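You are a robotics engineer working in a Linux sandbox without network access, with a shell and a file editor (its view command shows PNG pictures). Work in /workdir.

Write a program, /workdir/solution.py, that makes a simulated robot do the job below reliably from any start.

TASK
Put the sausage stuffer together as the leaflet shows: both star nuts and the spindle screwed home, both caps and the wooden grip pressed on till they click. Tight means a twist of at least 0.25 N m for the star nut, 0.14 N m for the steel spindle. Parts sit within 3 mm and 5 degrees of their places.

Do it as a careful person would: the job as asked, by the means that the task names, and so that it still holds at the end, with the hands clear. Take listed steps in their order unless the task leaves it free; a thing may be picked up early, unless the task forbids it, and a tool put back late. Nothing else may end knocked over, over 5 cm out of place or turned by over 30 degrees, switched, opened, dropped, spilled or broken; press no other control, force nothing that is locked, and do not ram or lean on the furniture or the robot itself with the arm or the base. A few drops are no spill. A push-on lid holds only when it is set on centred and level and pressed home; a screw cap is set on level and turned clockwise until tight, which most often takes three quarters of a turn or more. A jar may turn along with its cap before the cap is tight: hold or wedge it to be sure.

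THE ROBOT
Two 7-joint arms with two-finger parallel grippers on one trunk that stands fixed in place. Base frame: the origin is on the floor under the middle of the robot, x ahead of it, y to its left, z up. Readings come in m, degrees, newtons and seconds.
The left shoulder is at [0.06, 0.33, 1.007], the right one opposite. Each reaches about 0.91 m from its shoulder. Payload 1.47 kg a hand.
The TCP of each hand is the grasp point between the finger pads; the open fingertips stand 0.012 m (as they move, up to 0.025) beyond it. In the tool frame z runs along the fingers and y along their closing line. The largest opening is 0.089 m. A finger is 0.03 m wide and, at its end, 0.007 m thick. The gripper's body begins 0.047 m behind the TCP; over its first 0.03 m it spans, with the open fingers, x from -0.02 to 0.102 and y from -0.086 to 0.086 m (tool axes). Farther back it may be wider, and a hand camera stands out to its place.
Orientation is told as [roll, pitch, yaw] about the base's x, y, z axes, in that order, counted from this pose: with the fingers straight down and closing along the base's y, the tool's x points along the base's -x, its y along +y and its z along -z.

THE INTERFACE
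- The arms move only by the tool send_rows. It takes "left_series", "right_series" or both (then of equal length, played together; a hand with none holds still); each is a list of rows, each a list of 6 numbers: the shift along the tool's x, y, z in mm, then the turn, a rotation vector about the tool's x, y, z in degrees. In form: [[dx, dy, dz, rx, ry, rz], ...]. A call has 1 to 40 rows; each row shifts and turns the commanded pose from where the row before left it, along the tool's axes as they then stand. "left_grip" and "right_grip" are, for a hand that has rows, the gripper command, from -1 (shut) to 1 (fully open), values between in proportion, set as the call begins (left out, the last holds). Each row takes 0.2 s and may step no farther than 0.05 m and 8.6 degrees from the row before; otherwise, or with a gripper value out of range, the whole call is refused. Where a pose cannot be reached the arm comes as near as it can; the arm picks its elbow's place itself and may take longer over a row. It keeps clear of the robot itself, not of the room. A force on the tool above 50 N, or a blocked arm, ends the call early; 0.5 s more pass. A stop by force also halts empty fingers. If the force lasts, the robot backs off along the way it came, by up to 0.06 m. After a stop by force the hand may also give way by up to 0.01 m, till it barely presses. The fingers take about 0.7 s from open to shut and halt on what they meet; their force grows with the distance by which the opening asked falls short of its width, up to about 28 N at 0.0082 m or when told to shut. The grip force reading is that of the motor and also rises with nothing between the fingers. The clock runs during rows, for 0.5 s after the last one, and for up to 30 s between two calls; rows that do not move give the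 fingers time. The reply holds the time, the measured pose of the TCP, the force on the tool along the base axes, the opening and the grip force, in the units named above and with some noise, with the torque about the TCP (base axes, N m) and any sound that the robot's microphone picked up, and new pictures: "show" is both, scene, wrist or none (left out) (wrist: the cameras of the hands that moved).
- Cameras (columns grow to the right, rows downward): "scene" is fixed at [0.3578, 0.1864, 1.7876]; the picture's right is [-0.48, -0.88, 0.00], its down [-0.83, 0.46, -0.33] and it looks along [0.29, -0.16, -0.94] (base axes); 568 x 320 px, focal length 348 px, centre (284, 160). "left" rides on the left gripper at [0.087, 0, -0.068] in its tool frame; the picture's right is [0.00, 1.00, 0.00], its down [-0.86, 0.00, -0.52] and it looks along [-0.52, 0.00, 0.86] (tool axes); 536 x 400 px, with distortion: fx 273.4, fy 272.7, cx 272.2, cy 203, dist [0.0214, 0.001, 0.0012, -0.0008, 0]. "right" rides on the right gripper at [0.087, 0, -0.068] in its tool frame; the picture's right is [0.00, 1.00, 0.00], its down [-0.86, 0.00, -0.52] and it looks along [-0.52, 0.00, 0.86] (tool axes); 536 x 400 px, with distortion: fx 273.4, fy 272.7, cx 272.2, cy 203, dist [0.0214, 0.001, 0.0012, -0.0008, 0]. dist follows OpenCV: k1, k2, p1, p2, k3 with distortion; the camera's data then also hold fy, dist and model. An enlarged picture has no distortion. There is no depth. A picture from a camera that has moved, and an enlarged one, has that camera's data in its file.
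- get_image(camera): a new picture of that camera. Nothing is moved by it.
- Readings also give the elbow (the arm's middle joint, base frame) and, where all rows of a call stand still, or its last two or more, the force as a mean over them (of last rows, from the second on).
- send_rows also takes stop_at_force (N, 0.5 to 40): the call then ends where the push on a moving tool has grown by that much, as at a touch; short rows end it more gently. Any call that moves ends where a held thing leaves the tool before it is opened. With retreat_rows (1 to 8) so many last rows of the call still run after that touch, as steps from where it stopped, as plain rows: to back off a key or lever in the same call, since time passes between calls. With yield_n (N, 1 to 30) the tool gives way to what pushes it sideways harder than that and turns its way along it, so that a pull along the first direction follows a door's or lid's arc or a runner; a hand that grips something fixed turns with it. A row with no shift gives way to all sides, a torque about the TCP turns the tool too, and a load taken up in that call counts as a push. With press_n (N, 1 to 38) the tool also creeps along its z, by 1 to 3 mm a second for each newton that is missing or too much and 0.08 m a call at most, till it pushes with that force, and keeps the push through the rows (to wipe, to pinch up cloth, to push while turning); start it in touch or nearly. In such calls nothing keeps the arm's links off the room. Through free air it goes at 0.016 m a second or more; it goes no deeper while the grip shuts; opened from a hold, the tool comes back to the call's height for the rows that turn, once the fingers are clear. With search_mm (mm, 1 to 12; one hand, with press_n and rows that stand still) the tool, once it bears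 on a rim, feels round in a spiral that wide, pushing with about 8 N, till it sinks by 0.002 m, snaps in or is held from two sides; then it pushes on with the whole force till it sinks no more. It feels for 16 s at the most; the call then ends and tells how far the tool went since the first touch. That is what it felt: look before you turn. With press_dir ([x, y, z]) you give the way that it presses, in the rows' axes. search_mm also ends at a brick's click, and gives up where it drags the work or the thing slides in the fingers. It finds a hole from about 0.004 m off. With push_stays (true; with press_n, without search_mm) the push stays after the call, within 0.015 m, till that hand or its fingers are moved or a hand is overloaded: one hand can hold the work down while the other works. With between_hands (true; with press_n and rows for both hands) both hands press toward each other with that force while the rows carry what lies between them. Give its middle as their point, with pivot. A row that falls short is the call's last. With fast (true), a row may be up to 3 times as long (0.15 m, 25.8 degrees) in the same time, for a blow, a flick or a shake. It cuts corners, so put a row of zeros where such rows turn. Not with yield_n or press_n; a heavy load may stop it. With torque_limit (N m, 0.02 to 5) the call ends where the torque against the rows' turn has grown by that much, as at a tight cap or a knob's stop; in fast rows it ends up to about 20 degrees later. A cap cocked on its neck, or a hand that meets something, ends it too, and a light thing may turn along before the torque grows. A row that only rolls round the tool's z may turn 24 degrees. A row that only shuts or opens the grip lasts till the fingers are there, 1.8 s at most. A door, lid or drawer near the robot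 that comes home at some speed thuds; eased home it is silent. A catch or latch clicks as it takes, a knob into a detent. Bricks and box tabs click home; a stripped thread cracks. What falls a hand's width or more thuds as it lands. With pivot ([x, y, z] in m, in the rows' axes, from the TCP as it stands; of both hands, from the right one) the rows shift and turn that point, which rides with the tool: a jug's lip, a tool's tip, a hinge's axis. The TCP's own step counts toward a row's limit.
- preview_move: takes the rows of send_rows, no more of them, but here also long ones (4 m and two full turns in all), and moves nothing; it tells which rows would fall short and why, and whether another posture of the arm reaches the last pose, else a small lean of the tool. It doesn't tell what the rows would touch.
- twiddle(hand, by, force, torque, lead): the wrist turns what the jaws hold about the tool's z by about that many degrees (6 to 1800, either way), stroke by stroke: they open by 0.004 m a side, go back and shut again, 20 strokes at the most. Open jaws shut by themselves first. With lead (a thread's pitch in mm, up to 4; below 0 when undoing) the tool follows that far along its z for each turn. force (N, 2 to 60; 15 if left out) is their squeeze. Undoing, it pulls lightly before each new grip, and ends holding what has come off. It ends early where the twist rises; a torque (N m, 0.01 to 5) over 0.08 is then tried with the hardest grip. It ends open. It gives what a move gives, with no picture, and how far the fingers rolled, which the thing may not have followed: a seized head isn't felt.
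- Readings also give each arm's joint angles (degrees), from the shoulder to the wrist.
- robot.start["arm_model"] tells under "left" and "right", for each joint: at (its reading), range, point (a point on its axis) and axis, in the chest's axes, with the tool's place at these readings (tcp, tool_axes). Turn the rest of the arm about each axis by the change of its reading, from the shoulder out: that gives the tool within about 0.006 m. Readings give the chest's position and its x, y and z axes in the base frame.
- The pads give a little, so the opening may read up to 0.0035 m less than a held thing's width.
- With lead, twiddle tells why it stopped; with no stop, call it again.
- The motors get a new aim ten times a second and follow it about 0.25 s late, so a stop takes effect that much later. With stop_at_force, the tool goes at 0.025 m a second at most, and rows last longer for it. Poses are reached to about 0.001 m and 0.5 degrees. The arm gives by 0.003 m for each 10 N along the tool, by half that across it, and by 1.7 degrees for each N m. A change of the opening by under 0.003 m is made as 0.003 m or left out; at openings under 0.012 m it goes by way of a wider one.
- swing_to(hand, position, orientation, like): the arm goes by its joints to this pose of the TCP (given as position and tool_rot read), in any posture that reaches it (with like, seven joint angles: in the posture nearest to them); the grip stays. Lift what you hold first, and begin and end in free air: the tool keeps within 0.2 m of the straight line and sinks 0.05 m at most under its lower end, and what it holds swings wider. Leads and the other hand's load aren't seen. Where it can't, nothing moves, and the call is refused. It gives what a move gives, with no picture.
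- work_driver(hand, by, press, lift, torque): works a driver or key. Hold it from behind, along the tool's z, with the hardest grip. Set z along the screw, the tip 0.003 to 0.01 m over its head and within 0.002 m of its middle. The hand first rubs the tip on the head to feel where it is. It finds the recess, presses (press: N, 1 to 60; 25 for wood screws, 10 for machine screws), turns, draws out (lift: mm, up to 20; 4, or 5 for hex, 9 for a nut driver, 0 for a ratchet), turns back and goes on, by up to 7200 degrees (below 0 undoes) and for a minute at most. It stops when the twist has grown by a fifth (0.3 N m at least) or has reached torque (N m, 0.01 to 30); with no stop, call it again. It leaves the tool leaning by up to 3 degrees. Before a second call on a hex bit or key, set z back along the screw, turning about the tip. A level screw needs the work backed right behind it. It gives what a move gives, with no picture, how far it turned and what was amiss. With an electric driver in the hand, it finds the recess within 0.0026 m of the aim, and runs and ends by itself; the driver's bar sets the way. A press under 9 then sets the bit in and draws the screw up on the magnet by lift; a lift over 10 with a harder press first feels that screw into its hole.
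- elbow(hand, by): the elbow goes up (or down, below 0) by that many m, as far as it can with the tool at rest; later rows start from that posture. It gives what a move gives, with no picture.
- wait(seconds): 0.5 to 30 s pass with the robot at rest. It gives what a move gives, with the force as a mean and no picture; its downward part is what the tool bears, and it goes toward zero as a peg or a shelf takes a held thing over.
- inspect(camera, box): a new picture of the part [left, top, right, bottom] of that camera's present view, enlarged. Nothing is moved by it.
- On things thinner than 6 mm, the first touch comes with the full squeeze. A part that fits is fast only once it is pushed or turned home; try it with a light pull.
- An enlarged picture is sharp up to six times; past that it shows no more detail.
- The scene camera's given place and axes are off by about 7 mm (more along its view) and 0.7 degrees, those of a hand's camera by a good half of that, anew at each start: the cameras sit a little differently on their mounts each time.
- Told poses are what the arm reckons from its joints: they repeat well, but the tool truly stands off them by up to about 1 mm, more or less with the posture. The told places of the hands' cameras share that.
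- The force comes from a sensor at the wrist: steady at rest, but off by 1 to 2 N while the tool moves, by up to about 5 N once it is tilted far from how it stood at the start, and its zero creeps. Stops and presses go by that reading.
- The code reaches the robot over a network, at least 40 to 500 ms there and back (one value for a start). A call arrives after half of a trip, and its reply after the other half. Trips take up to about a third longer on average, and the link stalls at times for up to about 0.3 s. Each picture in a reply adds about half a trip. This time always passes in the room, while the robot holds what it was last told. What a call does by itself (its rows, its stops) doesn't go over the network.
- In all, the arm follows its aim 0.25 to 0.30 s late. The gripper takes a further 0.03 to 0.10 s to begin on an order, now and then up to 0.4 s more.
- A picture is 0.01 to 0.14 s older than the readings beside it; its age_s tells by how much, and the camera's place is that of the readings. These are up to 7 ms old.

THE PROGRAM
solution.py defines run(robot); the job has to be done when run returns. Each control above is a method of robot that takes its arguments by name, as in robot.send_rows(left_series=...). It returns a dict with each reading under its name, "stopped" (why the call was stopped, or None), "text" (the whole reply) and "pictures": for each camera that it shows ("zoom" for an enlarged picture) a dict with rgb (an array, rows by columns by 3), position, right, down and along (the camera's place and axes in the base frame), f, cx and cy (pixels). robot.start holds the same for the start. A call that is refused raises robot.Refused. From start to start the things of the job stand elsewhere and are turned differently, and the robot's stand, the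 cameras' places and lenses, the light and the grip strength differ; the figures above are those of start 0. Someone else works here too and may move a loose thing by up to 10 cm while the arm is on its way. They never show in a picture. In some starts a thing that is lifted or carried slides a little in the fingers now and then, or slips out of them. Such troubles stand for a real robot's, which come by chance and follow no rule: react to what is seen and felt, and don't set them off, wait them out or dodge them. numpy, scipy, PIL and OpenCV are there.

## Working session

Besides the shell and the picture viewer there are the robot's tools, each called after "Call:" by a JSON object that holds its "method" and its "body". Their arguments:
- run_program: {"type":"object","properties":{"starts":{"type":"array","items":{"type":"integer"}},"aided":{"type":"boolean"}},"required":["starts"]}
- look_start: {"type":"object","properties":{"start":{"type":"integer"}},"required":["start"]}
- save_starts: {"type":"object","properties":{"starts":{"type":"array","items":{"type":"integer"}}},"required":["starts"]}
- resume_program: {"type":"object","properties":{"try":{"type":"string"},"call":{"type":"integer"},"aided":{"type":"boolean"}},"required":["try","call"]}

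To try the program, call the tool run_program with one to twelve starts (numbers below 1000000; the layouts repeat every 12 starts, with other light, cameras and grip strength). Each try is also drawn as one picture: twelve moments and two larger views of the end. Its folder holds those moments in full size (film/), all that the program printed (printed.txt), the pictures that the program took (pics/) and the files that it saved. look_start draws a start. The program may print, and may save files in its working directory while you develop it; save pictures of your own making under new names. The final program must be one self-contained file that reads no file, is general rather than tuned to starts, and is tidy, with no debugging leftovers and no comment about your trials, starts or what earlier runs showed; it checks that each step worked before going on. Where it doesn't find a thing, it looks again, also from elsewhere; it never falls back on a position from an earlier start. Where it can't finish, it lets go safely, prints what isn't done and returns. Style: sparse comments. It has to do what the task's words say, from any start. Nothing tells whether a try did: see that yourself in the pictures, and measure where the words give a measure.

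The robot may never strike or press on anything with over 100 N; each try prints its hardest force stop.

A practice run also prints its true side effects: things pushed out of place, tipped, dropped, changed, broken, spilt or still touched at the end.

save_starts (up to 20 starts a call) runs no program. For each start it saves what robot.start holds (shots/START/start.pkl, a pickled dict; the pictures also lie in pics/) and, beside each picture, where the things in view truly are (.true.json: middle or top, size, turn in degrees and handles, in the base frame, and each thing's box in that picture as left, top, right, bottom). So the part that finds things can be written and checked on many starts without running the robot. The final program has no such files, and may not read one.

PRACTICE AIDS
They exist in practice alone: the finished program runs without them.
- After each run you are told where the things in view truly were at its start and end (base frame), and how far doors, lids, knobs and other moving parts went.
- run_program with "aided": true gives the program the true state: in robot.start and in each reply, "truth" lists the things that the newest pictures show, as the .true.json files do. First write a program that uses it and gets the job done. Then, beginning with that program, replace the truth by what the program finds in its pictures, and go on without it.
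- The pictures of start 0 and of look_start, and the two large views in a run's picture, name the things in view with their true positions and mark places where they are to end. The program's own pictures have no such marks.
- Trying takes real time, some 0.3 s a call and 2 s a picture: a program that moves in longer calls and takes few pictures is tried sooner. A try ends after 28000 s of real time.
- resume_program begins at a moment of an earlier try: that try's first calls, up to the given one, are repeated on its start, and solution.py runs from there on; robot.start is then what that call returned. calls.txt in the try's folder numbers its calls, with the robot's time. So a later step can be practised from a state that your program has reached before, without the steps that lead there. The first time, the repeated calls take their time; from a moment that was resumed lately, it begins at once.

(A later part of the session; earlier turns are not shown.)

Call:
{"method": "run_program", "body": {"starts": [168,170,171,175,176,179], "aided": true}}

```text
start 168: the program ran to its end; ended at 2274 s after 1178 calls; force stops 0; side effects: none; picture: runs/031_start168/film.png
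truly, at the start (base frame, m): stuffer base middle [0.759, 0.051, 0.805], turned -94.0 degrees; filled canister middle [0.697, 0.355, 0.778], turned -90.0 degrees; white nozzle middle [0.721, 0.452, 0.74], turned -51.0 degrees; white piston middle [0.56, 0.186, 0.744], turned -179.0 degrees; green crossbar middle [0.655, -0.195, 0.744], turned -90.0 degrees; spacer tube middle [0.73, -0.155, 0.793], turned -90.0 degrees; spacer tube middle [0.73, -0.225, 0.793], turned -90.0 degrees; black handwheel middle [0.6, 0.455, 0.741], turned -90.0 degrees; star nut middle [0.58, -0.111, 0.738], turned -90.0 degrees; star nut middle [0.58, -0.183, 0.738], turned -90.0 degrees; yellow vent cap middle [0.809, -0.315, 0.733], turned 130.0 degrees; steel spindle middle [0.659, -0.355, 0.741], turned -27.0 degrees; red wheel cap middle [0.529, -0.25, 0.731], turned 92.0 degrees; wooden grip middle [0.616, -0.309, 0.748], turned 1.0 degrees; press parts board middle [0.66, -0.235, 0.739], turned -90.0 degrees; canister board middle [0.66, 0.355, 0.728], turned -90.0 degrees
truly, at the end (base frame, m): stuffer base middle [0.758, 0.051, 0.805], turned -94.0 degrees; filled canister middle [0.77, 0.05, 0.786], turned -94.0 degrees; white nozzle middle [0.665, 0.057, 0.763], turned -94.0 degrees; white piston middle [0.758, 0.051, 0.824], turned -94.0 degrees; green crossbar middle [0.758, 0.051, 0.882], turned -94.0 degrees; spacer tube middle [0.763, 0.131, 0.801], turned -95.0 degrees; spacer tube middle [0.753, -0.029, 0.801], turned -160.0 degrees; black handwheel middle [0.758, 0.051, 0.925], turned 163.0 degrees; star nut middle [0.753, -0.029, 0.89], turned -171.0 degrees; star nut middle [0.764, 0.131, 0.89], turned -108.0 degrees; yellow vent cap middle [0.756, 0.024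, 0.833], turned -159.0 degrees; red wheel cap middle [0.758, 0.051, 0.933], turned -37.0 degrees; wooden grip middle [0.72, 0.062, 0.944], turned -58.0 degrees
left []

start 170: the program ran to its end; ended at 1891 s after 1000 calls; force stops 0; side effects: none; picture: runs/031_start170/film.png
truly, at the start (base frame, m): stuffer base middle [0.781, 0.125, 0.805], turned -91.0 degrees; filled canister middle [0.695, 0.412, 0.778], turned -90.0 degrees; white nozzle middle [0.73, 0.517, 0.74], turned -128.0 degrees; white piston middle [0.55, 0.246, 0.744], turned 84.0 degrees; green crossbar middle [0.658, -0.142, 0.744], turned -89.0 degrees; spacer tube middle [0.733, -0.102, 0.793], turned -89.0 degrees; spacer tube middle [0.734, -0.172, 0.793], turned -89.0 degrees; black handwheel middle [0.598, 0.512, 0.741], turned -90.0 degrees; star nut middle [0.558, -0.03, 0.738], turned -69.0 degrees; star nut middle [0.583, -0.131, 0.738], turned -89.0 degrees; yellow vent cap middle [0.647, -0.288, 0.741], turned -84.0 degrees; steel spindle middle [0.765, -0.297, 0.741], turned 5.0 degrees; red wheel cap middle [0.615, -0.197, 0.737], turned 116.0 degrees; wooden grip middle [0.572, -0.227, 0.748], turned -3.0 degrees; canister board middle [0.658, 0.412, 0.728], turned -90.0 degrees; press parts board middle [0.664, -0.182, 0.739], turned -89.0 degrees
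truly, at the end (base frame, m): stuffer base middle [0.781, 0.125, 0.805], turned -91.0 degrees; filled canister middle [0.794, 0.125, 0.786], turned -91.0 degrees; white nozzle middle [0.689, 0.126, 0.763], turned -91.0 degrees; white piston middle [0.782, 0.125, 0.824], turned -91.0 degrees; green crossbar middle [0.781, 0.125, 0.882], turned -91.0 degrees; spacer tube middle [0.783, 0.205, 0.801], turned -88.0 degrees; spacer tube middle [0.779, 0.045, 0.801], turned -160.0 degrees; black handwheel middle [0.598, 0.512, 0.741], turned -90.0 degrees; star nut middle [0.779, 0.045, 0.89], turned 7.0 degrees; star nut middle [0.782, 0.205, 0.89], turned -57.0 degrees; steel spindle middle [0.801, -0.107, 0.733], turned 7.0 degrees; red wheel cap middle [0.615, -0.197, 0.737], turned 116.0 degrees; wooden grip middle [0.572, -0.227, 0.748], turned -3.0 degrees
truly, parts that move: smoker lid turns from 0 (shut) to 102 (open) degrees: -0 at the start, -0 to -0 on the way, -0 at the end
Looking again: the spindle is not where it was
Looking again: no hand reaches the spindle
Looking again: no hand reaches the spindle
Looking again: no hand reaches the spindle
Looking again: no hand reaches the spindle
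Looking again: no hand reaches the spindle
left ['spindle', 'handwheel', 'red cap', 'wooden grip']

start 171: the program ran to its end; ended at 933 s after 533 calls; force stops 0; side effects: none; picture: runs/031_start171/film.png
truly, at the start (base frame, m): stuffer base middle [0.503, 0.513, 0.805], turned 59.0 degrees; filled canister middle [0.277, 0.709, 0.778], turned -45.0 degrees; white nozzle middle [0.219, 0.799, 0.745], turned -45.0 degrees; white piston middle [0.344, 0.599, 0.746], turned -63.0 degrees; green crossbar middle [0.636, 0.29, 0.744], turned -45.0 degrees; spacer tube middle [0.661, 0.371, 0.793], turned -45.0 degrees; spacer tube middle [0.711, 0.322, 0.793], turned -45.0 degrees; black handwheel middle [0.138, 0.711, 0.741], turned -45.0 degrees; star nut middle [0.688, 0.474, 0.73], turned 53.0 degrees; star nut middle [0.552, 0.29, 0.738], turned -105.0 degrees; yellow vent cap middle [0.819, 0.329, 0.733], turned 43.0 degrees; steel spindle middle [0.785, 0.219, 0.783], turned -45.0 degrees; red wheel cap middle [0.597, 0.146, 0.731], turned 127.0 degrees; wooden grip middle [0.684, 0.114, 0.748], turned 0.0 degrees; press parts board middle [0.668, 0.265, 0.739], turned -45.0 degrees; canister board middle [0.251, 0.682, 0.728], turned -45.0 degrees
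truly, at the end (base frame, m): stuffer base middle [0.441, 0.533, 0.805], turned 25.0 degrees; filled canister middle [0.408, 0.489, 0.789], turned -6.0 degrees; white nozzle middle [0.599, 0.455, 0.763], turned 91.0 degrees; white piston middle [0.337, 0.611, 0.746], turned -64.0 degrees; green crossbar middle [0.636, 0.29, 0.744], turned -45.0 degrees; spacer tube middle [0.661, 0.371, 0.793], turned -45.0 degrees; spacer tube middle [0.711, 0.322, 0.793], turned -45.0 degrees; black handwheel middle [0.131, 0.724, 0.741], turned -45.0 degrees; star nut middle [0.688, 0.474, 0.73], turned 53.0 degrees; star nut middle [0.552, 0.29, 0.738], turned -105.0 degrees; yellow vent cap middle [0.819, 0.329, 0.733], turned 43.0 degrees; steel spindle middle [0.785, 0.219, 0.783], turned -45.0 degrees; red wheel cap middle [0.597, 0.146, 0.731], turned 127.0 degrees; wooden grip middle [0.684, 0.114, 0.748], turned -1.0 degrees
truly, parts that move: smoker lid turns from 0 (shut) to 102 (open) degrees: -0 at the start, -0 to -0 on the way, -0 at the end
Looking again: the nozzle did not go in
Looking again: the canister is not where it was
Looking again: the canister is not where it was
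Looking again: the canister is not where it was
Looking again: the canister is not where it was
Looking again: the canister is not where it was
left ['nozzle', 'vent cap', 'piston', 'tube', 'tube', 'crossbar', 'star nut', 'star nut', 'spindle', 'handwheel', 'red cap', 'wooden grip']

start 175: the program ran to its end; ended at 1905 s after 990 calls; force stops 0; side effects: none; picture: runs/031_start175/film.png
truly, at the start (base frame, m): stuffer base middle [0.738, 0.11, 0.805], turned -105.0 degrees; filled canister middle [0.692, 0.411, 0.778], turned -88.0 degrees; white nozzle middle [0.766, 0.508, 0.738], turned 68.0 degrees; white piston middle [0.563, 0.294, 0.746], turned -167.0 degrees; green crossbar middle [0.652, -0.132, 0.744], turned 86.0 degrees; spacer tube middle [0.73, -0.105, 0.793], turned -90.0 degrees; spacer tube middle [0.73, -0.175, 0.793], turned -90.0 degrees; black handwheel middle [0.592, 0.509, 0.741], turned -88.0 degrees; star nut middle [0.729, -0.051, 0.738], turned 84.0 degrees; star nut middle [0.546, -0.102, 0.738], turned -55.0 degrees; yellow vent cap middle [0.693, -0.262, 0.741], turned -19.0 degrees; steel spindle middle [0.632, -0.293, 0.741], turned -94.0 degrees; red wheel cap middle [0.527, -0.042, 0.731], turned -89.0 degrees; wooden grip middle [0.561, -0.29, 0.748], turned -106.0 degrees; canister board middle [0.655, 0.41, 0.728], turned -88.0 degrees; press parts board middle [0.66, -0.185, 0.739], turned -90.0 degrees
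truly, at the end (base frame, m): stuffer base middle [0.738, 0.11, 0.805], turned -105.0 degrees; filled canister middle [0.749, 0.106, 0.786], turned -106.0 degrees; white nozzle middle [0.649, 0.136, 0.763], turned -106.0 degrees; white piston middle [0.737, 0.11, 0.824], turned -104.0 degrees; green crossbar middle [0.738, 0.111, 0.882], turned 75.0 degrees; spacer tube middle [0.759, 0.188, 0.801], turned -40.0 degrees; spacer tube middle [0.717, 0.033, 0.801], turned -95.0 degrees; black handwheel middle [0.738, 0.11, 0.925], turned 146.0 degrees; star nut middle [0.717, 0.033, 0.89], turned 64.0 degrees; star nut middle [0.759, 0.187, 0.89], turned -68.0 degrees; red wheel cap middle [0.738, 0.111, 0.933], turned -111.0 degrees; wooden grip middle [0.705, 0.132, 0.944], turned -22.0 degrees
left []

start 176: the program ran to its end; ended at 2316 s after 1165 calls; force stops 0; side effects: none; picture: runs/031_start176/film.png
truly, at the start (base frame, m): stuffer base middle [0.688, 0.111, 0.805], turned -90.0 degrees; filled canister middle [0.697, 0.405, 0.778], turned -90.0 degrees; white nozzle middle [0.8, 0.451, 0.733], turned -173.0 degrees; white piston middle [0.553, 0.37, 0.746], turned 164.0 degrees; green crossbar middle [0.655, -0.145, 0.744], turned -90.0 degrees; spacer tube middle [0.73, -0.105, 0.793], turned -90.0 degrees; spacer tube middle [0.73, -0.175, 0.793], turned -90.0 degrees; black handwheel middle [0.6, 0.505, 0.741], turned -90.0 degrees; star nut middle [0.532, -0.074, 0.73], turned -72.0 degrees; star nut middle [0.591, -0.186, 0.738], turned -146.0 degrees; yellow vent cap middle [0.738, -0.299, 0.741], turned 66.0 degrees; steel spindle middle [0.664, -0.298, 0.741], turned 48.0 degrees; red wheel cap middle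 [0.548, -0.242, 0.737], turned 10.0 degrees; wooden grip middle [0.808, -0.238, 0.74], turned -10.0 degrees; press parts board middle [0.66, -0.185, 0.739], turned -90.0 degrees
truly, at the end (base frame, m): stuffer base middle [0.688, 0.111, 0.805], turned -90.0 degrees; filled canister middle [0.701, 0.11, 0.786], turned -91.0 degrees; white nozzle middle [0.596, 0.111, 0.763], turned -91.0 degrees; white piston middle [0.689, 0.11, 0.824], turned -90.0 degrees; green crossbar middle [0.688, 0.111, 0.882], turned -90.0 degrees; spacer tube middle [0.689, 0.03, 0.801], turned -84.0 degrees; spacer tube middle [0.688, 0.191, 0.801], turned -128.0 degrees; black handwheel middle [0.689, 0.111, 0.925], turned -171.0 degrees; star nut middle [0.688, 0.191, 0.89], turned -72.0 degrees; star nut middle [0.689, 0.031, 0.89], turned -126.0 degrees; yellow vent cap middle [0.689, 0.083, 0.833], turned -31.0 degrees; steel spindle middle [0.688, 0.111, 0.878], turned -169.0 degrees; red wheel cap middle [0.688, 0.111, 0.933], turned 59.0 degrees; wooden grip middle [0.65, 0.105, 0.944], turned 18.0 degrees
Looking again: the nozzle did not go in
Looking again: the tube slipped out of the fingers
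Looking again: the red cap slipped out of the fingers
left []

start 179: the program ran to its end; ended at 1906 s after 930 calls; force stops 0; side effects: none; picture: runs/031_start179/film.png
truly, at the start (base frame, m): stuffer base middle [0.476, 0.501, 0.805], turned 62.0 degrees; filled canister middle [0.277, 0.708, 0.778], turned -45.0 degrees; white nozzle middle [0.216, 0.811, 0.74], turned -158.0 degrees; white piston middle [0.273, 0.544, 0.746], turned 88.0 degrees; green crossbar middle [0.658, 0.297, 0.744], turned 133.0 degrees; spacer tube middle [0.661, 0.371, 0.793], turned -45.0 degrees; spacer tube middle [0.711, 0.322, 0.793], turned -45.0 degrees; black handwheel middle [0.151, 0.641, 0.741], turned 63.0 degrees; star nut middle [0.692, 0.468, 0.73], turned 106.0 degrees; star nut middle [0.547, 0.232, 0.738], turned 148.0 degrees; yellow vent cap middle [0.645, 0.14, 0.741], turned 42.0 degrees; steel spindle middle [0.748, 0.173, 0.741], turned 16.0 degrees; red wheel cap middle [0.605, 0.252, 0.737], turned 126.0 degrees; wooden grip middle [0.665, 0.174, 0.748], turned -43.0 degrees; canister board middle [0.251, 0.682, 0.728], turned -45.0 degrees; press parts board middle [0.668, 0.265, 0.739], turned -45.0 degrees
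truly, at the end (base frame, m): stuffer base middle [0.476, 0.501, 0.805], turned 62.0 degrees; filled canister middle [0.466, 0.506, 0.786], turned 62.0 degrees; white nozzle middle [0.559, 0.456, 0.763], turned 62.0 degrees; white piston middle [0.477, 0.5, 0.824], turned 62.0 degrees; green crossbar middle [0.476, 0.501, 0.882], turned -118.0 degrees; spacer tube middle [0.513, 0.571, 0.801], turned -61.0 degrees; spacer tube middle [0.438, 0.43, 0.801], turned -33.0 degrees; black handwheel middle [0.476, 0.501, 0.925], turned 47.0 degrees; star nut middle [0.514, 0.571, 0.89], turned 126.0 degrees; star nut middle [0.438, 0.43, 0.89], turned 155.0 degrees; yellow vent cap middle [0.49, 0.524, 0.833], turned -154.0 degrees; steel spindle middle [0.476, 0.501, 0.878], turned 137.0 degrees; red wheel cap middle [0.476, 0.501, 0.933], turned -164.0 degrees; wooden grip middle [0.503, 0.53, 0.944], turned 89.0 degrees
Looking again: the handwheel slipped out of the fingers
Looking again: the red cap slipped out of the fingers
left []
```

```bash
cd /workdir && cat lg.sh rw.sh && ls runs | tail -12 && wc -l src/* && ./lg.sh 031_start171 | head -120
```

```text
#!/bin/bash
# lg.sh [run-prefix] : out.txt (without see/hold lines unless V=1) and contact calls
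for d in $(ls -d /workdir/runs/${1:-$(ls /workdir/runs | tail -1 | cut -c1-3)}*); do echo "## $(basename $d)"
if [ -n "$V" ]; then cat $d/out.txt; else grep -v '^  see\|^  hold' $d/out.txt; fi
[ -n "$R" ] && grep "$R" $d/raw.txt | sed "s/send_rows //; s/'//g; s/stop_at_force/saf/; s/ (left hand)//; s/ (right hand)//" | cut -c1-330
done; true
#!/bin/bash
# rw.sh run from to
awk -v a=$2 -v b=$3 '$1>=a && $1<=b' /workdir/runs/$1*/raw.txt | sed "s/send_rows //; s/'//g; s/stop_at_force/saf/; s/ (left hand)//; s/ (right hand)//; s/series/n/; s/  */ /g" | cut -c1-${4:-190}
029_start162
029_start164
029_start165
029_start166
029_start167
030_start166
031_start168
031_start170
031_start171
031_start175
031_start176
031_start179
   119 src/a_math.py
   166 src/b_solids.py
   203 src/c_parts.py
   181 src/d_vision.py
   280 src/e_arm.py
   260 src/f_bench.py
   193 src/g_plan.py
   475 src/h_job.py
  1877 total
## 031_start171
mount left [-0.1  0.7  2.6] [ 4.8 -2.7 -0.2] 0.89
survey r1 missing [] off []
== ck 42 fit canister [190s]
 pick canister left cost 0.1 tilt 0 call 48
== ck 73 insert canister [260s]
 lower calls 73 1 off [0.  1.2 1.2]
 swing left 80 1 True
 over canister r8 views 2 sup 0.45 dz 0.6 err [ 1.  -1.2 -0.5] tilt 0.1/0 yaw 59.2/59
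== ck 84 fit nozzle [276s]
 pick nozzle left cost 0.9 tilt 0 call 90
 swing left 92 1 True
== ck 118 insert nozzle [347s]
 lower calls 118 47 off [-2.7 -0.1 21.1]
TROUBLE the nozzle did not go in lower:1729 < insert:1764 < fit:1846
== ck 165 trouble [426s]
 SHORT 167 (0.021621523415868104, 5.262882173588877) [ 11.3   4.  -10.7 143.1   8.7  33.8  28.8] clock: 275.5
left_position: [0.457, 0.3429, 0.8028]
left_tool_rot: [-2.9, -2.9, 144.7]
left_force: [19.0, -4.7, 6.8]
left_torque: [0.59, -0.32, -2.0]
left_gripper_width: 0.0413
left_grasp_force: 25.7

 SHORT 168 (0.021477247338787704, 5.40888799092938) [ 11.2 -11.7  -7.4 100.9   1.3  94.1  34.9] clock: 279.7
left_position: [0.4542, 0.3595, 1.1353]
left_tool_rot: [-0.4, -4.4, 149.1]
left_force: [0.2, 0.3, 0.0]
left_torque: [-0.03, 0.03, 0.01]
left_gripper_width: 0.0208
left_grasp_force: 25.9
l
 swing left 168 1 True
 set_down 166 9 
 let_go 165 10 
mount left [-0.1  0.7  2.6] [ 4.8 -2.7 -0.2] 0.87
survey r18 missing [] off []
== ck 211 fit nozzle [519s]
 pick nozzle left cost 1.5 tilt 6 call 217
TROUBLE the canister is not where it was measure:1567 < approach:1536 < offer:1705 < fit:1845
== ck 236 trouble [574s]
 swing left 238 1 True
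 set_down 237 8 
 let_go 236 9 
 swing left 264 1 True
mount left [-0.1  0.7  2.6] [ 4.8 -2.7 -0.2] 0.89
survey r24 missing [] off []
== ck 283 fit nozzle [654s]
 pick nozzle left cost 1.4 tilt 6 call 289
TROUBLE the canister is not where it was measure:1567 < approach:1536 < offer:1705 < fit:1845
== ck 308 trouble [712s]
 set_down 309 6 
 let_go 308 7 
 swing left 347 1 True
mount left [-0.1  0.7  2.6] [ 4.8 -2.7 -0.2] 0.85
survey r30 missing [] off [('base', 'err [ 7.6 -8.  -0.8] tilt 0.1/0 yaw 31.1/25')]
== ck 354 fit nozzle [800s]
 pick nozzle left cost 3.8 tilt 60 call 360
 swing left 362 1 True
TROUBLE the canister is not where it was measure:1567 < approach:1536 < offer:1705 < fit:1845
== ck 381 trouble [862s]
 set_down 382 6 
 let_go 381 7 
 swing left 413 1 True
mount left [-0.1  0.7  2.6] [ 4.8 -2.7 -0.2] 0.89
survey r36 missing [] off []
== ck 426 fit nozzle [931s]
 swing left 430 1 True
 pick nozzle left cost 3.1 tilt 30 call 434
TROUBLE the canister is not where it was measure:1567 < approach:1536 < offer:1705 < fit:1845
== ck 453 trouble [987s]
 set_down 454 6 
 let_go 453 7 
 swing left 491 1 True
mount left [-0.1  0.7  2.6] [ 4.8 -2.7 -0.2] 0.85
survey r42 missing [] off []
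== ck 498 fit nozzle [1058s]
 swing left 502 1 True
 pick nozzle left cost 3.8 tilt 30 call 506
TROUBLE the canister is not where it was measure:1567 < approach:1536 < offer:1705 < fit:1845
== ck 525 trouble [1106s]
 set_down 526 6 
 let_go 525 7 
LEFT ['nozzle', 'vent cap', 'piston', 'tube', 'tube', 'crossbar', 'star nut', 'star nut', 'spindle', 'handwheel', 'red cap', 'wooden grip']
end call 533 [1121s, cpu 220s, 450 MB]
```

```bash
cd /workdir && cat src/h_job.py
```

```text
# ---------------------------------------------------------------- the job

HIGH = 1.10
FIRM = 28
ATTEMPTS = 6
# Offsets at which to feel for a seat: along the host's x and y, and round the seat at the part's rim, in mm.
POKES = [(0, 0, 0), (0, 0, 0), (0, 1, 0), (0, -1, 0), (1.2, 0, 1.5), (-1.2, 0, -1.5), (0.6, 2, 0), (-0.6, -2, 0),
         *((*reach * level(140 * k)[:2], (0, 2, -2)[k % 3]) for k, reach in enumerate(np.linspace(1.5, 3.2, 12)))]


def find_bench(views):
    """The frame of the two blue boards, x away from the robot, or None if the views show too little of them."""
    places = raised(lattice(np.arange(-20, 220), np.arange(-220, 220)) * 0.005, BOARD_TOP)
    blue = np.any([(view.likeness("blue", places) > 0.3) & view.shows(places) for view in views], 0)
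    blue = np.uint8(blue & (norm(places[:, :2]) > 0.4)).reshape(-1, 440)
    for operation, radius in ((cv2.MORPH_OPEN, 1), (cv2.MORPH_CLOSE, 5), (cv2.MORPH_OPEN, 5)):
        blue = cv2.morphologyEx(blue, operation, disc(radius))
    if blue.sum() < 500:
        return None
    corners = raised(cv2.boxPoints(cv2.minAreaRect(np.float32(places[blue.ravel() > 0, :2]))), 0)
    side, middle = max(corners[1:3] - corners[:2], key=norm), corners.mean(0)
    return frame(Z, side * np.sign(np.cross(middle, side)[2]), middle) if 0.7 < norm(side) < 1.1 else None


class Job:
    def __init__(self, robot):
        self.robot, self.parts = robot, make_parts()
        self.arms = [Arm(robot, "right"), Arm(robot, "left")]
        self.bench = Bench(np.eye(4), self.parts)
        self.active = self.handled = None
        self.surveys = 0

    # ------------------------------------------------------------ moving about

    def use(self, arm):
        """Parks the other arm, or with None both."""
        if self.active not in (None, arm):
            self.travel(self.active, self.active.rest)
        self.active = arm

    def travel(self, arm, goal):
        """Goes to a pose over all that is in the way; if the posture has to change, by way of a swing high up."""
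        planner, goal = Planner(self.bench, arm.held), arm.drawn_in(goal)
        for swung in (False, True):
            if swung:
                height = HIGH + (arm.held.shape.radius if arm.held else 0)
                arm.climb(height - arm.aim[2, 3])
                upward = arm.upward(goal, height - goal[2, 3])
                postures = arm.follow(arm.solve(goal)[1][0], upward) or arm.solve(upward[-1])[1]
                arm.swing(upward[-1], postures[-1])
            path = planner.route(arm, goal, not swung)
            if path:
                arm.glide(*path)
                if alike(arm.tool, path[-1], 6, 3):
                    return
        raise Trouble(f"the {arm.side} arm found no way")

    def rise(self, arm):
        """Lifts the hand, with what it holds, clear of all that is under it."""
        arm.climb(max(Planner(self.bench, arm.held).headroom(arm, arm.aim), 0), length=0.01)

    # ------------------------------------------------------------ looking

    def begin(self):
        """Parks the arms, finds the boards and keeps the arms that reach them."""
        for arm in self.arms:
            arm.climb(HIGH - arm.aim[2, 3])
        for arm in sorted(self.arms, key=lambda arm: -arm.tool[1, 3] * arm.shoulder[1]):
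            self.travel(arm, arm.rest)
        picture = self.robot.get_image(camera="scene")["pictures"]["scene"]
        views = [View(picture, camera_of(picture))]
        for arm, bearing in product(self.arms, (-25, 10, 45)):
            if find_bench(views) is None:
                self.use(arm)
                spot = arm.shoulder * [1, 1, 0] + 0.58 * level(bearing * np.sign(arm.shoulder[1])) + TABLE * Z
                self.travel(arm, self.vantage(arm, spot, 0))
                views.append(arm.view_of(*arm.panorama()))
        origin = find_bench(views)
        if origin is None:
            raise Trouble("the boards were not found")
        self.bench = Bench(origin, self.parts)
        distances = [norm((arm.shoulder - origin[:3, 3])[:2]) for arm in self.arms]
        self.arms = [arm for arm, distance in zip(self.arms, distances) if distance <= max(0.8, min(distances))]

    def vantage(self, arm, spot, roll, height=0.43):
        """A tool pose from which the hand's camera looks down on the spot."""
        ways = lattice(np.arange(0, 360, 20), [1, 10, 20, 30, 40], [0, 180])
        looks = level(ways[:, 0]) * np.tan(np.radians(ways[:, 1:2])) - Z
        poses = [frame(look, level(heading(self.bench.origin[:3, 0]) + roll + flip), spot - height * look) @ inv(MOUNT)
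                 for look, flip in zip(looks, ways[:, 2])]
        return poses[np.argmin(arm.solve(np.array(poses))[0] + (ways[:, 1] / 20) ** 2)]

    def panoramas(self):
        """Views of the whole bench, from other vantages each time."""
        self.surveys += 1
        sign, views = (-1) ** self.surveys, []
        width = 0.4 + 0.05 * ((self.surveys - 1) // 2 % 3)
        stations = zip([0.02, -0.04, 0.09, -0.04, 0.09, 0.0][::sign], np.linspace(-width, width, 6), [20, -20, 0, 20, 0, -20])
        for arm, share in zip(self.arms, np.array_split(list(stations), len(self.arms))):
            self.use(arm)
            shots = []
            for x, y, roll in share:
                self.travel(arm, self.vantage(arm, apply(self.bench.origin, np.array([x, y, TABLE])), roll * sign))
                arm.jaws(OPEN)
                shots.append(arm.panorama())
            arm.calibrate([picture for picture, _ in shots])
            views += [arm.view_of(*shot) for shot in shots]
            arm.gains = np.median([view.gains for view in views[-len(shots):]], 0)
        return views

    def survey(self):
        if not self.bench.boards:
            self.begin()
        for _ in range(2):
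            self.bench.update(self.panoramas())
            if all(part.place is not None for part in self.parts) and all(arm.calibrated for arm in self.arms):
                break

    def approach(self, arm, part, goal, afresh=False):
        """Brings the hand, or what it holds, to hover at a pose in a part's frame, and measures the part from two sides."""
        views, cloud = [], part.shape.cloud
        aside = norm((cloud - goal[:3, 3]) @ part.pose[:2, :3].T)
        for points in (cloud, cloud if afresh else cloud[aside < aside.min() + 0.06]):
            T = part.pose @ goal @ inv(arm.hold)
            if not views:
                focus = part.top_under((part.pose @ goal)[:3, 3])
                T = Planner(self.bench, arm.held).beside(arm, lifted(T, 0.04), 0.09 if afresh else 0.045, focus)
            self.travel(arm, arm.backed(T, apply(part.pose, points)))
            if arm.held:
                self.measure_hold(arm)
            views.append(arm.look(apply(part.pose, points)))
            self.measure(part, views, afresh)
        if not afresh and norm((arm.aim @ arm.hold - part.pose @ goal)[:2, 3]) > 0.015:
            self.travel(arm, part.pose @ goal @ inv(arm.hold))

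    def examine(self, part):
        """Takes a close look at a loose part."""
        spot = apply(part.pose, part.shape.middle)
        arm = min(self.arms, key=lambda arm: norm(spot - arm.shoulder) - 0.05 * (arm is self.active))
        self.use(arm)
        self.approach(arm, part, inv(part.pose) @ self.vantage(arm, spot, 0, 0.19 + part.shape.radius / 2), afresh=True)

    def measure(self, part, views, afresh=False):
        """Corrects the pose of a part, and of what it is fitted to; afresh, it also tries the other ways it could lie."""
        bench, root, held = self.bench, part.root, self.active.held
        others = bench.others(part, held)
        clear = [view for view in views if view.covers([(part.shape, part.pose)], bench.others(held))]
        if len(views) == 1 and (afresh or not clear):
            return
        whole, motion = bench.registered(root, views, bench.others(root, held))
        if afresh:
            support, T = max(bench.rated(part, motion @ part.pose, views, others, 0.7 * FOUND),
                             bench.seek(part, views, 0.7 * FOUND), key=first)
        else:
            firmness = leeway([0.7, 0.7, 0.05], [0.05, 0.05, 3]) if part.parent else leeway([3, 3, 0.05], [0.05, 0.05, 5])
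            support, T = bench.fitted(part, motion @ part.pose, views, firmness, others)
        each = [bench.fitted(part, T, [view], leeway([0.5] * 3, [0.05] * 3), others, reaches=(1.2, 0.7))[0]
                for view in clear if support]
        if support <= (0 if afresh else SEEN) or (each and each[-1] < each[0] / 2):
            if len(views) == 1 and support > SEEN / 2:
                return
            if not (held and part.parent and whole > 2 * SEEN):
                raise Trouble(f"the {part.name} is not where it was", part)
            T = motion @ part.pose
        root.place = motion @ root.place
        part.place = inv(part.parent.pose) @ T if part.parent else T

    def measure_hold(self, arm):
        """Corrects where the part sits between the fingers, also if it has slid or swung there."""
        part, T, span = arm.held, arm.tool @ arm.hold, np.arange(-30, 30.1, 1.5) * MM
        views, screens = [arm.look(apply(T, part.shape.cloud), 0.02)], self.bench.others(part)
        views[0].screens.pop()
        offsets = lattice(span, [0], span) @ arm.tool[:3, :3].T
        offsets = offsets[(offsets[:, 2] < 0.013) & (norm(offsets[:, :2]) < 0.013)]
        swung = [arm.tool @ turn(Y, swing) @ arm.hold for swing in range(-24, 25, 4)]
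        _, motion, slid = max(((*scan(self.bench.group(part, S), offsets, views, screens), S) for S in swung), key=first)
        (support, T), (slid_support, slid) = (
            refine(self.bench.group(part, start), views, leeway([slack, 0.3, slack], [0.7, 3, 1.5], arm.tool), screens, sway=0.0005)
            for start, slack in ((T, 0.6), (motion @ slid, 4)))
        if max(support, slid_support) < 1.3 * SEEN:
            raise Trouble(f"the {part.name} is not in the fingers as it was")
        arm.hold = inv(arm.tool) @ (slid if slid_support > support + 0.08 else T)

    def check(self, arm, part):
        """Makes sure by sight that a fitted part is down on its seat, and notes how it is turned there."""
        home, views = part.host.pose @ part.seat, []
        points = apply(home, part.shape.cloud)
        for aside in (0, 0.04, -0.08):
            self.travel(arm, arm.backed(lifted(arm.aim, abs(aside) / 2) @ shift(Y * aside), points))
            views.append(arm.look(points))
            if aside:
                support, T = self.bench.seated(part, views)
                if support > 1.3 * SEEN and T[2, 3] - home[2, 3] < 3.5 * MM:
                    return part.lodge(T, 0)
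        raise Trouble(f"the {part.name} is not down on its seat")

    # ------------------------------------------------------------ handling

    def hover(self, part, move):
        """Brings the hand just above a tool pose on a part."""
        arm, grasps = move.arm, move.grasps
        if arm is None:
            raise Trouble(f"no hand reaches the {part.name}")
        self.use(arm)
        arm.jaws(grasps.opening * MM)
        clear = Planner(self.bench).clearing(apply(part.pose @ move.grasp, hand_points(grasps.width, grasps.opening)))
        self.approach(arm, part, inv(part.pose) @ lifted(part.pose @ move.grasp, clear))
        arm.glide(lifted(part.pose @ move.grasp, clear))

    def straddle(self, part, move):
        self.hover(part, move)
        self.handled = part
        move.arm.glide(part.pose @ move.grasp, length=3 * MM, stop_at_force=8)
        move.arm.room = move.grasps.opening * MM

    def grip(self, part, move):
        move.arm.jaws(0)
        if not -4.5 < move.arm.width / MM - move.grasps.width < 2:
            move.arm.settle()
        if not -4.5 < move.arm.width / MM - move.grasps.width < 2:
            raise Trouble(f"the {part.name} was not gripped", part)

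    def pick(self, part, move):
        arm = move.arm
        self.straddle(part, move)
        self.grip(part, move)
        arm.settle()
        arm.take(part, inv(move.grasp))
        arm.glide(lifted(arm.aim, 0.025), length=5 * MM, stop_at_force=14)
        self.measure_hold(arm)
        if not alike(inv(arm.hold), move.grasp, 8, 15):
            raise Trouble(f"the {part.name} slid in the fingers")

    def release(self, arm):
        arm.take(None)
        arm.jaws(arm.room)
        arm.room = None
        self.rise(arm)

    def set_down(self, arm, T):
        self.travel(arm, lifted(T, 0.03) @ inv(arm.hold))
        with suppress(Trouble):
            self.measure_hold(arm)
        if arm.held:
            arm.move(*(lifted(T, height * MM) @ inv(arm.hold) for height in (25, -8)), length=1.5 * MM, stop_at_force=3)
            arm.held.place = T
        self.release(arm)

    def let_go(self):
        """After a mishap: sets down what is in the hand and lifts the hand clear."""
        arm = self.active
        if arm and arm.held:
            self.rise(arm)
            self.set_down(arm, Planner(self.bench, arm.held).parking(arm))
        elif arm and arm.room:
            self.release(arm)
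        elif arm:
            self.rise(arm)

    def carry(self, part, relay):
        self.pick(part, relay.move)
        self.set_down(relay.move.arm, relay.stop)
        self.examine(part)

    def make_steady(self, part):
        """Moves a part that is to be pressed on to a level place, unless it stands on its whole foot."""
        self.examine(part)
        if not self.bench.steady(part):
            self.carry(part, Planner(self.bench, part).relay(self.arms, part, lambda source: 0.0))

    def plan(self, part):
        """Chooses a free seat for a part and the move there. The part may first be set down elsewhere or turned over."""
        taken = [other.place[:3, 3] for other in self.parts if other.name == part.name and other.parent]
        seats = np.array([seat for seat in part.seats if all(norm(seat[:3, 3] - spot) > 0.02 for spot in taken)])
        extra, planner = part.bias * (np.arange(len(seats)) > 0), Planner(self.bench, part)

        def direct(source):
            return planner.choose(self.arms, part, source, part.host.pose @ seats, part.entry, extra, part.first_turn)

        def averted(source):
            return source[:3, 2] @ unit((source[:3, 3] - np.mean([arm.shoulder for arm in self.arms], 0)) * [1, 1, 0])

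        def onward(source):
            return min(direct(source).cost, 20 + angle(source[:3, 2], Z) / 6 + 3 * max(averted(source), 0))

        for relays_left in (3, 2, 1, 0):
            if part.shape is TUBE and averted(part.pose) > 0.2:
                part.place = part.pose @ turn(X, 180, TUBE.middle)
            move = direct(part.pose)
            relay = planner.relay(self.arms, part, onward) if relays_left and move.cost > 7 else Relay()
            if relay.cost + 2 >= move.cost:
                part.seat = seats[move.index or 0]
                return move
            self.carry(part, relay)

    # ------------------------------------------------------------ fitting

    def offer(self, move, part):
        """Brings the held part just above the mouth of its seat, as the hand's camera sees both."""
        arm, host = move.arm, part.host
        self.approach(arm, host, lifted(part.seat, part.entry + 0.015))
        goal, hand = host.pose @ part.seat @ inv(arm.hold), hand_points(move.grasps.width, move.grasps.opening)
        if not alike(inv(arm.hold), move.grasp, 4, 7) and np.isinf(Planner(self.bench, part).cost(arm, goal, hand)):
            raise Trouble(f"the {part.name} has slid too far in the fingers")
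        arm.move(*(lifted(goal, part.entry + above * MM) for above in (12, 5)), length=5 * MM, stop_at_force=8)

    def lower(self, arm, T, short):
        """Sinks the held part till it is at most `short` above a pose, poking about where it last made headway."""
        part, count, lowest = arm.held, 0, arm.held.entry
        while count < len(POKES):
            if count in (2, 8):
                self.measure_hold(arm)
            x, y, spin = POKES[count]
            poke = np.r_[part.host.pose[:3, :3] @ mm(x, y, 0), Z * spin * MM / part.shape.radius]
            goal = nudged(T, poke, T[:3, 3]) @ inv(arm.hold)
            if x or y:
                arm.glide(at_height(goal, arm.tool[2, 3] + 3 * MM))
            arm.move(lifted(goal, short - 6 * MM), length=2 * MM, stop_at_force=4, yield_n=2)
            count, miss = count + 1, (arm.tool @ arm.hold - T)[:3, 3]
            if miss[2] < short:
                return
            if miss[2] < lowest - 2.5 * MM:
                count, lowest, T = 0, miss[2], shift(miss * [1, 1, 0]) @ T
                arm.glide(at_height(T @ inv(arm.hold), arm.tool[2, 3]))
        raise Trouble(f"the {part.name} did not go in")

    def press(self, arm, tare):
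        """Pushes down, harder and harder and giving way to the sides, till a click is heard. Gives the last push."""
        start, deepest = arm.aim, arm.tool[2, 3] - 8 * MM
        for _ in range(25):
            push = arm.force - tare
            if arm.clicked or push[2] > FIRM or arm.tool[2, 3] < deepest:
                break
            arm.run([shift(mm(*0.4 * push[:2], -2)) @ arm.aim])
        arm.glide(at_height(start, arm.tool[2, 3]), length=5 * MM)
        return push[2]

    def holds_fast(self, arm):
        """Tries the gripped part with a light pull."""
        start, was = arm.aim, arm.tool[2, 3]
        arm.glide(at_height(start, was + 3.5 * MM))
        fast = arm.tool[2, 3] - was < 1.5 * MM
        arm.glide(at_height(start, was))
        return fast

    def start_thread(self, arm, part, T):
        """Gives the held part its first turn, so that it stays on its thread."""
        for _ in range(3):
            start = lifted(arm.aim, -1.5 * MM)
            arm.run([turn(Z, -spin, T[:3, 3]) @ start for spin in range(0, part.first_turn + 1, 6)], torque_limit=0.3)
            if self.holds_fast(arm):
                return
            arm.glide(*(turn(Z, -spin, T[:3, 3]) @ lifted(start, 6 * MM) for spin in range(part.first_turn, -1, -6)))
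            self.lower(arm, T, part.thread.length + MM)
        raise Trouble(f"the thread of the {part.name} did not take")

    def insert(self, arm, part):
        T, tare = part.host.pose @ part.seat, arm.force
        arm.clicked = False
        self.lower(arm, T, part.proud + 2.5 * MM)
        if part.first_turn:
            self.start_thread(arm, part, T)
        if part.clicks:
            self.press(arm, tare)
        part.fast = part.clicks and arm.clicked
        part.lodge(T @ turn(Z, -part.first_turn), 0 if part.fast else part.proud)
        self.release(arm)

    def push_home(self, part):
        """Presses on the top of a part with the shut fingertips. One that bears the full push is home already."""
        move = Planner(self.bench, part).touch(self.arms, part)
        self.hover(part, move)
        arm, tare = move.arm, move.arm.force
        arm.clicked = False
        arm.move(lifted(part.pose @ move.grasp, -2 * MM), length=2 * MM, stop_at_force=4)
        part.fast = self.press(arm, tare) > FIRM or arm.clicked
        self.rise(arm)
        if not part.fast:
            raise Trouble(f"the {part.name} did not click")

    def tighten(self, arm, path, axis, torque):
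        """Turns on step by step till the twist, read at rest, reaches the torque twice."""
        reached = 0
        for T in path:
            arm.glide(T)
            reached += arm.twist(axis) > torque
            if reached == 2:
                break
        return reached == 2

    def screw(self, part):
        """Turns a part that sits on its thread clockwise, stroke by stroke, till it is down and tight."""
        _, pitch, torque = part.thread
        short = part.place[2, 3] - part.seats[0][2, 3]
        planner = Planner(self.bench, part)
        moves = {stroke: planner.choose(self.arms, part, part.pose, lifted(part.pose, -short)[None], short, stroke=stroke)
                 for stroke in (30, 60, 120, 180, 240)}
        stroke, move = min(moves.items(), key=lambda item: item[1].cost + 240 / item[0])
        self.straddle(part, move)
        arm, axis = move.arm, part.pose[:3, 3]
        start, stops = lifted(arm.aim, -short), 0
        while stroke > 30 and not arm.follow(arm.q, [turn(Z, -spin, axis) @ arm.aim for spin in range(0, stroke + 1, 5)]):
            stroke -= 15
        for _ in range(int((1.3 * short + 2 * MM) / pitch * 360 / stroke) + 6):
            tare, free = arm.twist(axis), arm.force
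            self.grip(part, move)
            push = arm.force - free
            spins = np.linspace(0, stroke, stroke // (4 if stops or short < 1.5 * MM else 8) + 2)
            drops = np.minimum(pitch * spins / 360, short) + MM
            path = [turn(Z, -spin, axis) @ lifted(start, short - drop) for spin, drop in zip(spins, drops)]
            if stops % 2:
                part.fast = self.tighten(arm, path[1:12], axis, tare + torque * max(1.6 - 0.1 * stops, 1.1))
                stops += 1
            elif arm.run(path, torque_limit=torque + 0.03):
                stops += 1
            else:
                drift = (push + arm.force - free) * mm(0.1, 0.1, 0)
                axis, start, stops = axis + drift, shift(drift) @ start, 0
            spin = (heading(start[:3, 1]) - heading(arm.tool[:3, 1]) + 20) % 360 - 20
            short = 0.0 if part.fast else max(short - pitch * spin / 360, 0)
            part.place = at_height(part.place, part.seats[0][2, 3] + short) @ turn(Z, -spin)
            if part.fast:
                return self.release(arm)
            arm.jaws(arm.room)
            back = np.linspace(spin, 0, int(abs(spin) / 16) + 2)
            arm.glide(*(turn(Z, -spin, axis) @ lifted(start, short) for spin in back), degrees=20, fast=True)
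        raise Trouble(f"the {part.name} did not come tight")

    def fit(self, part):
        for needed in (part, part.host.root):
            if needed.place is None:
                raise Trouble(f"the {needed.name} was not found")
        if not part.parent:
            if part.host.grasps and not part.host.parent:
                self.make_steady(part.host)
            self.examine(part)
            part.lodge_if_seated()
        if not part.parent:
            move = self.plan(part)
            self.pick(part, move)
            self.offer(move, part)
            self.insert(move.arm, part)
        if part.thread and not part.fast:
            self.screw(part)
        if part.clicks and not part.fast:
            self.push_home(part)
        self.check(self.active, part)

    def assemble(self):
        """Fits the parts in order, looking over the bench anew after each mishap. Gives those that are left."""
        left, mishaps = self.parts[1:], 0
        while left and mishaps < ATTEMPTS:
            try:
                if mishaps or not self.surveys:
                    self.let_go()
                    self.survey()
                self.fit(left[0])
                left, mishaps = left[1:], 0
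            except (Trouble, self.robot.Refused) as trouble:
                print(f"Looking again: {trouble}")
                mishaps += 1
                self.bench.doubt(getattr(trouble, "part", None))
                left[0].dislodge()
                if self.handled:
                    self.handled.upset = True
                    self.bench.snags.append(self.active.tool)
        for step in (self.let_go, lambda: self.use(None)):
            with suppress(Trouble, self.robot.Refused):
                step()
        return left


def run(robot):
    left = Job(robot).assemble()
    print("Not fitted: " + ", ".join(part.name for part in left) if left else "The stuffer is put together.")
```

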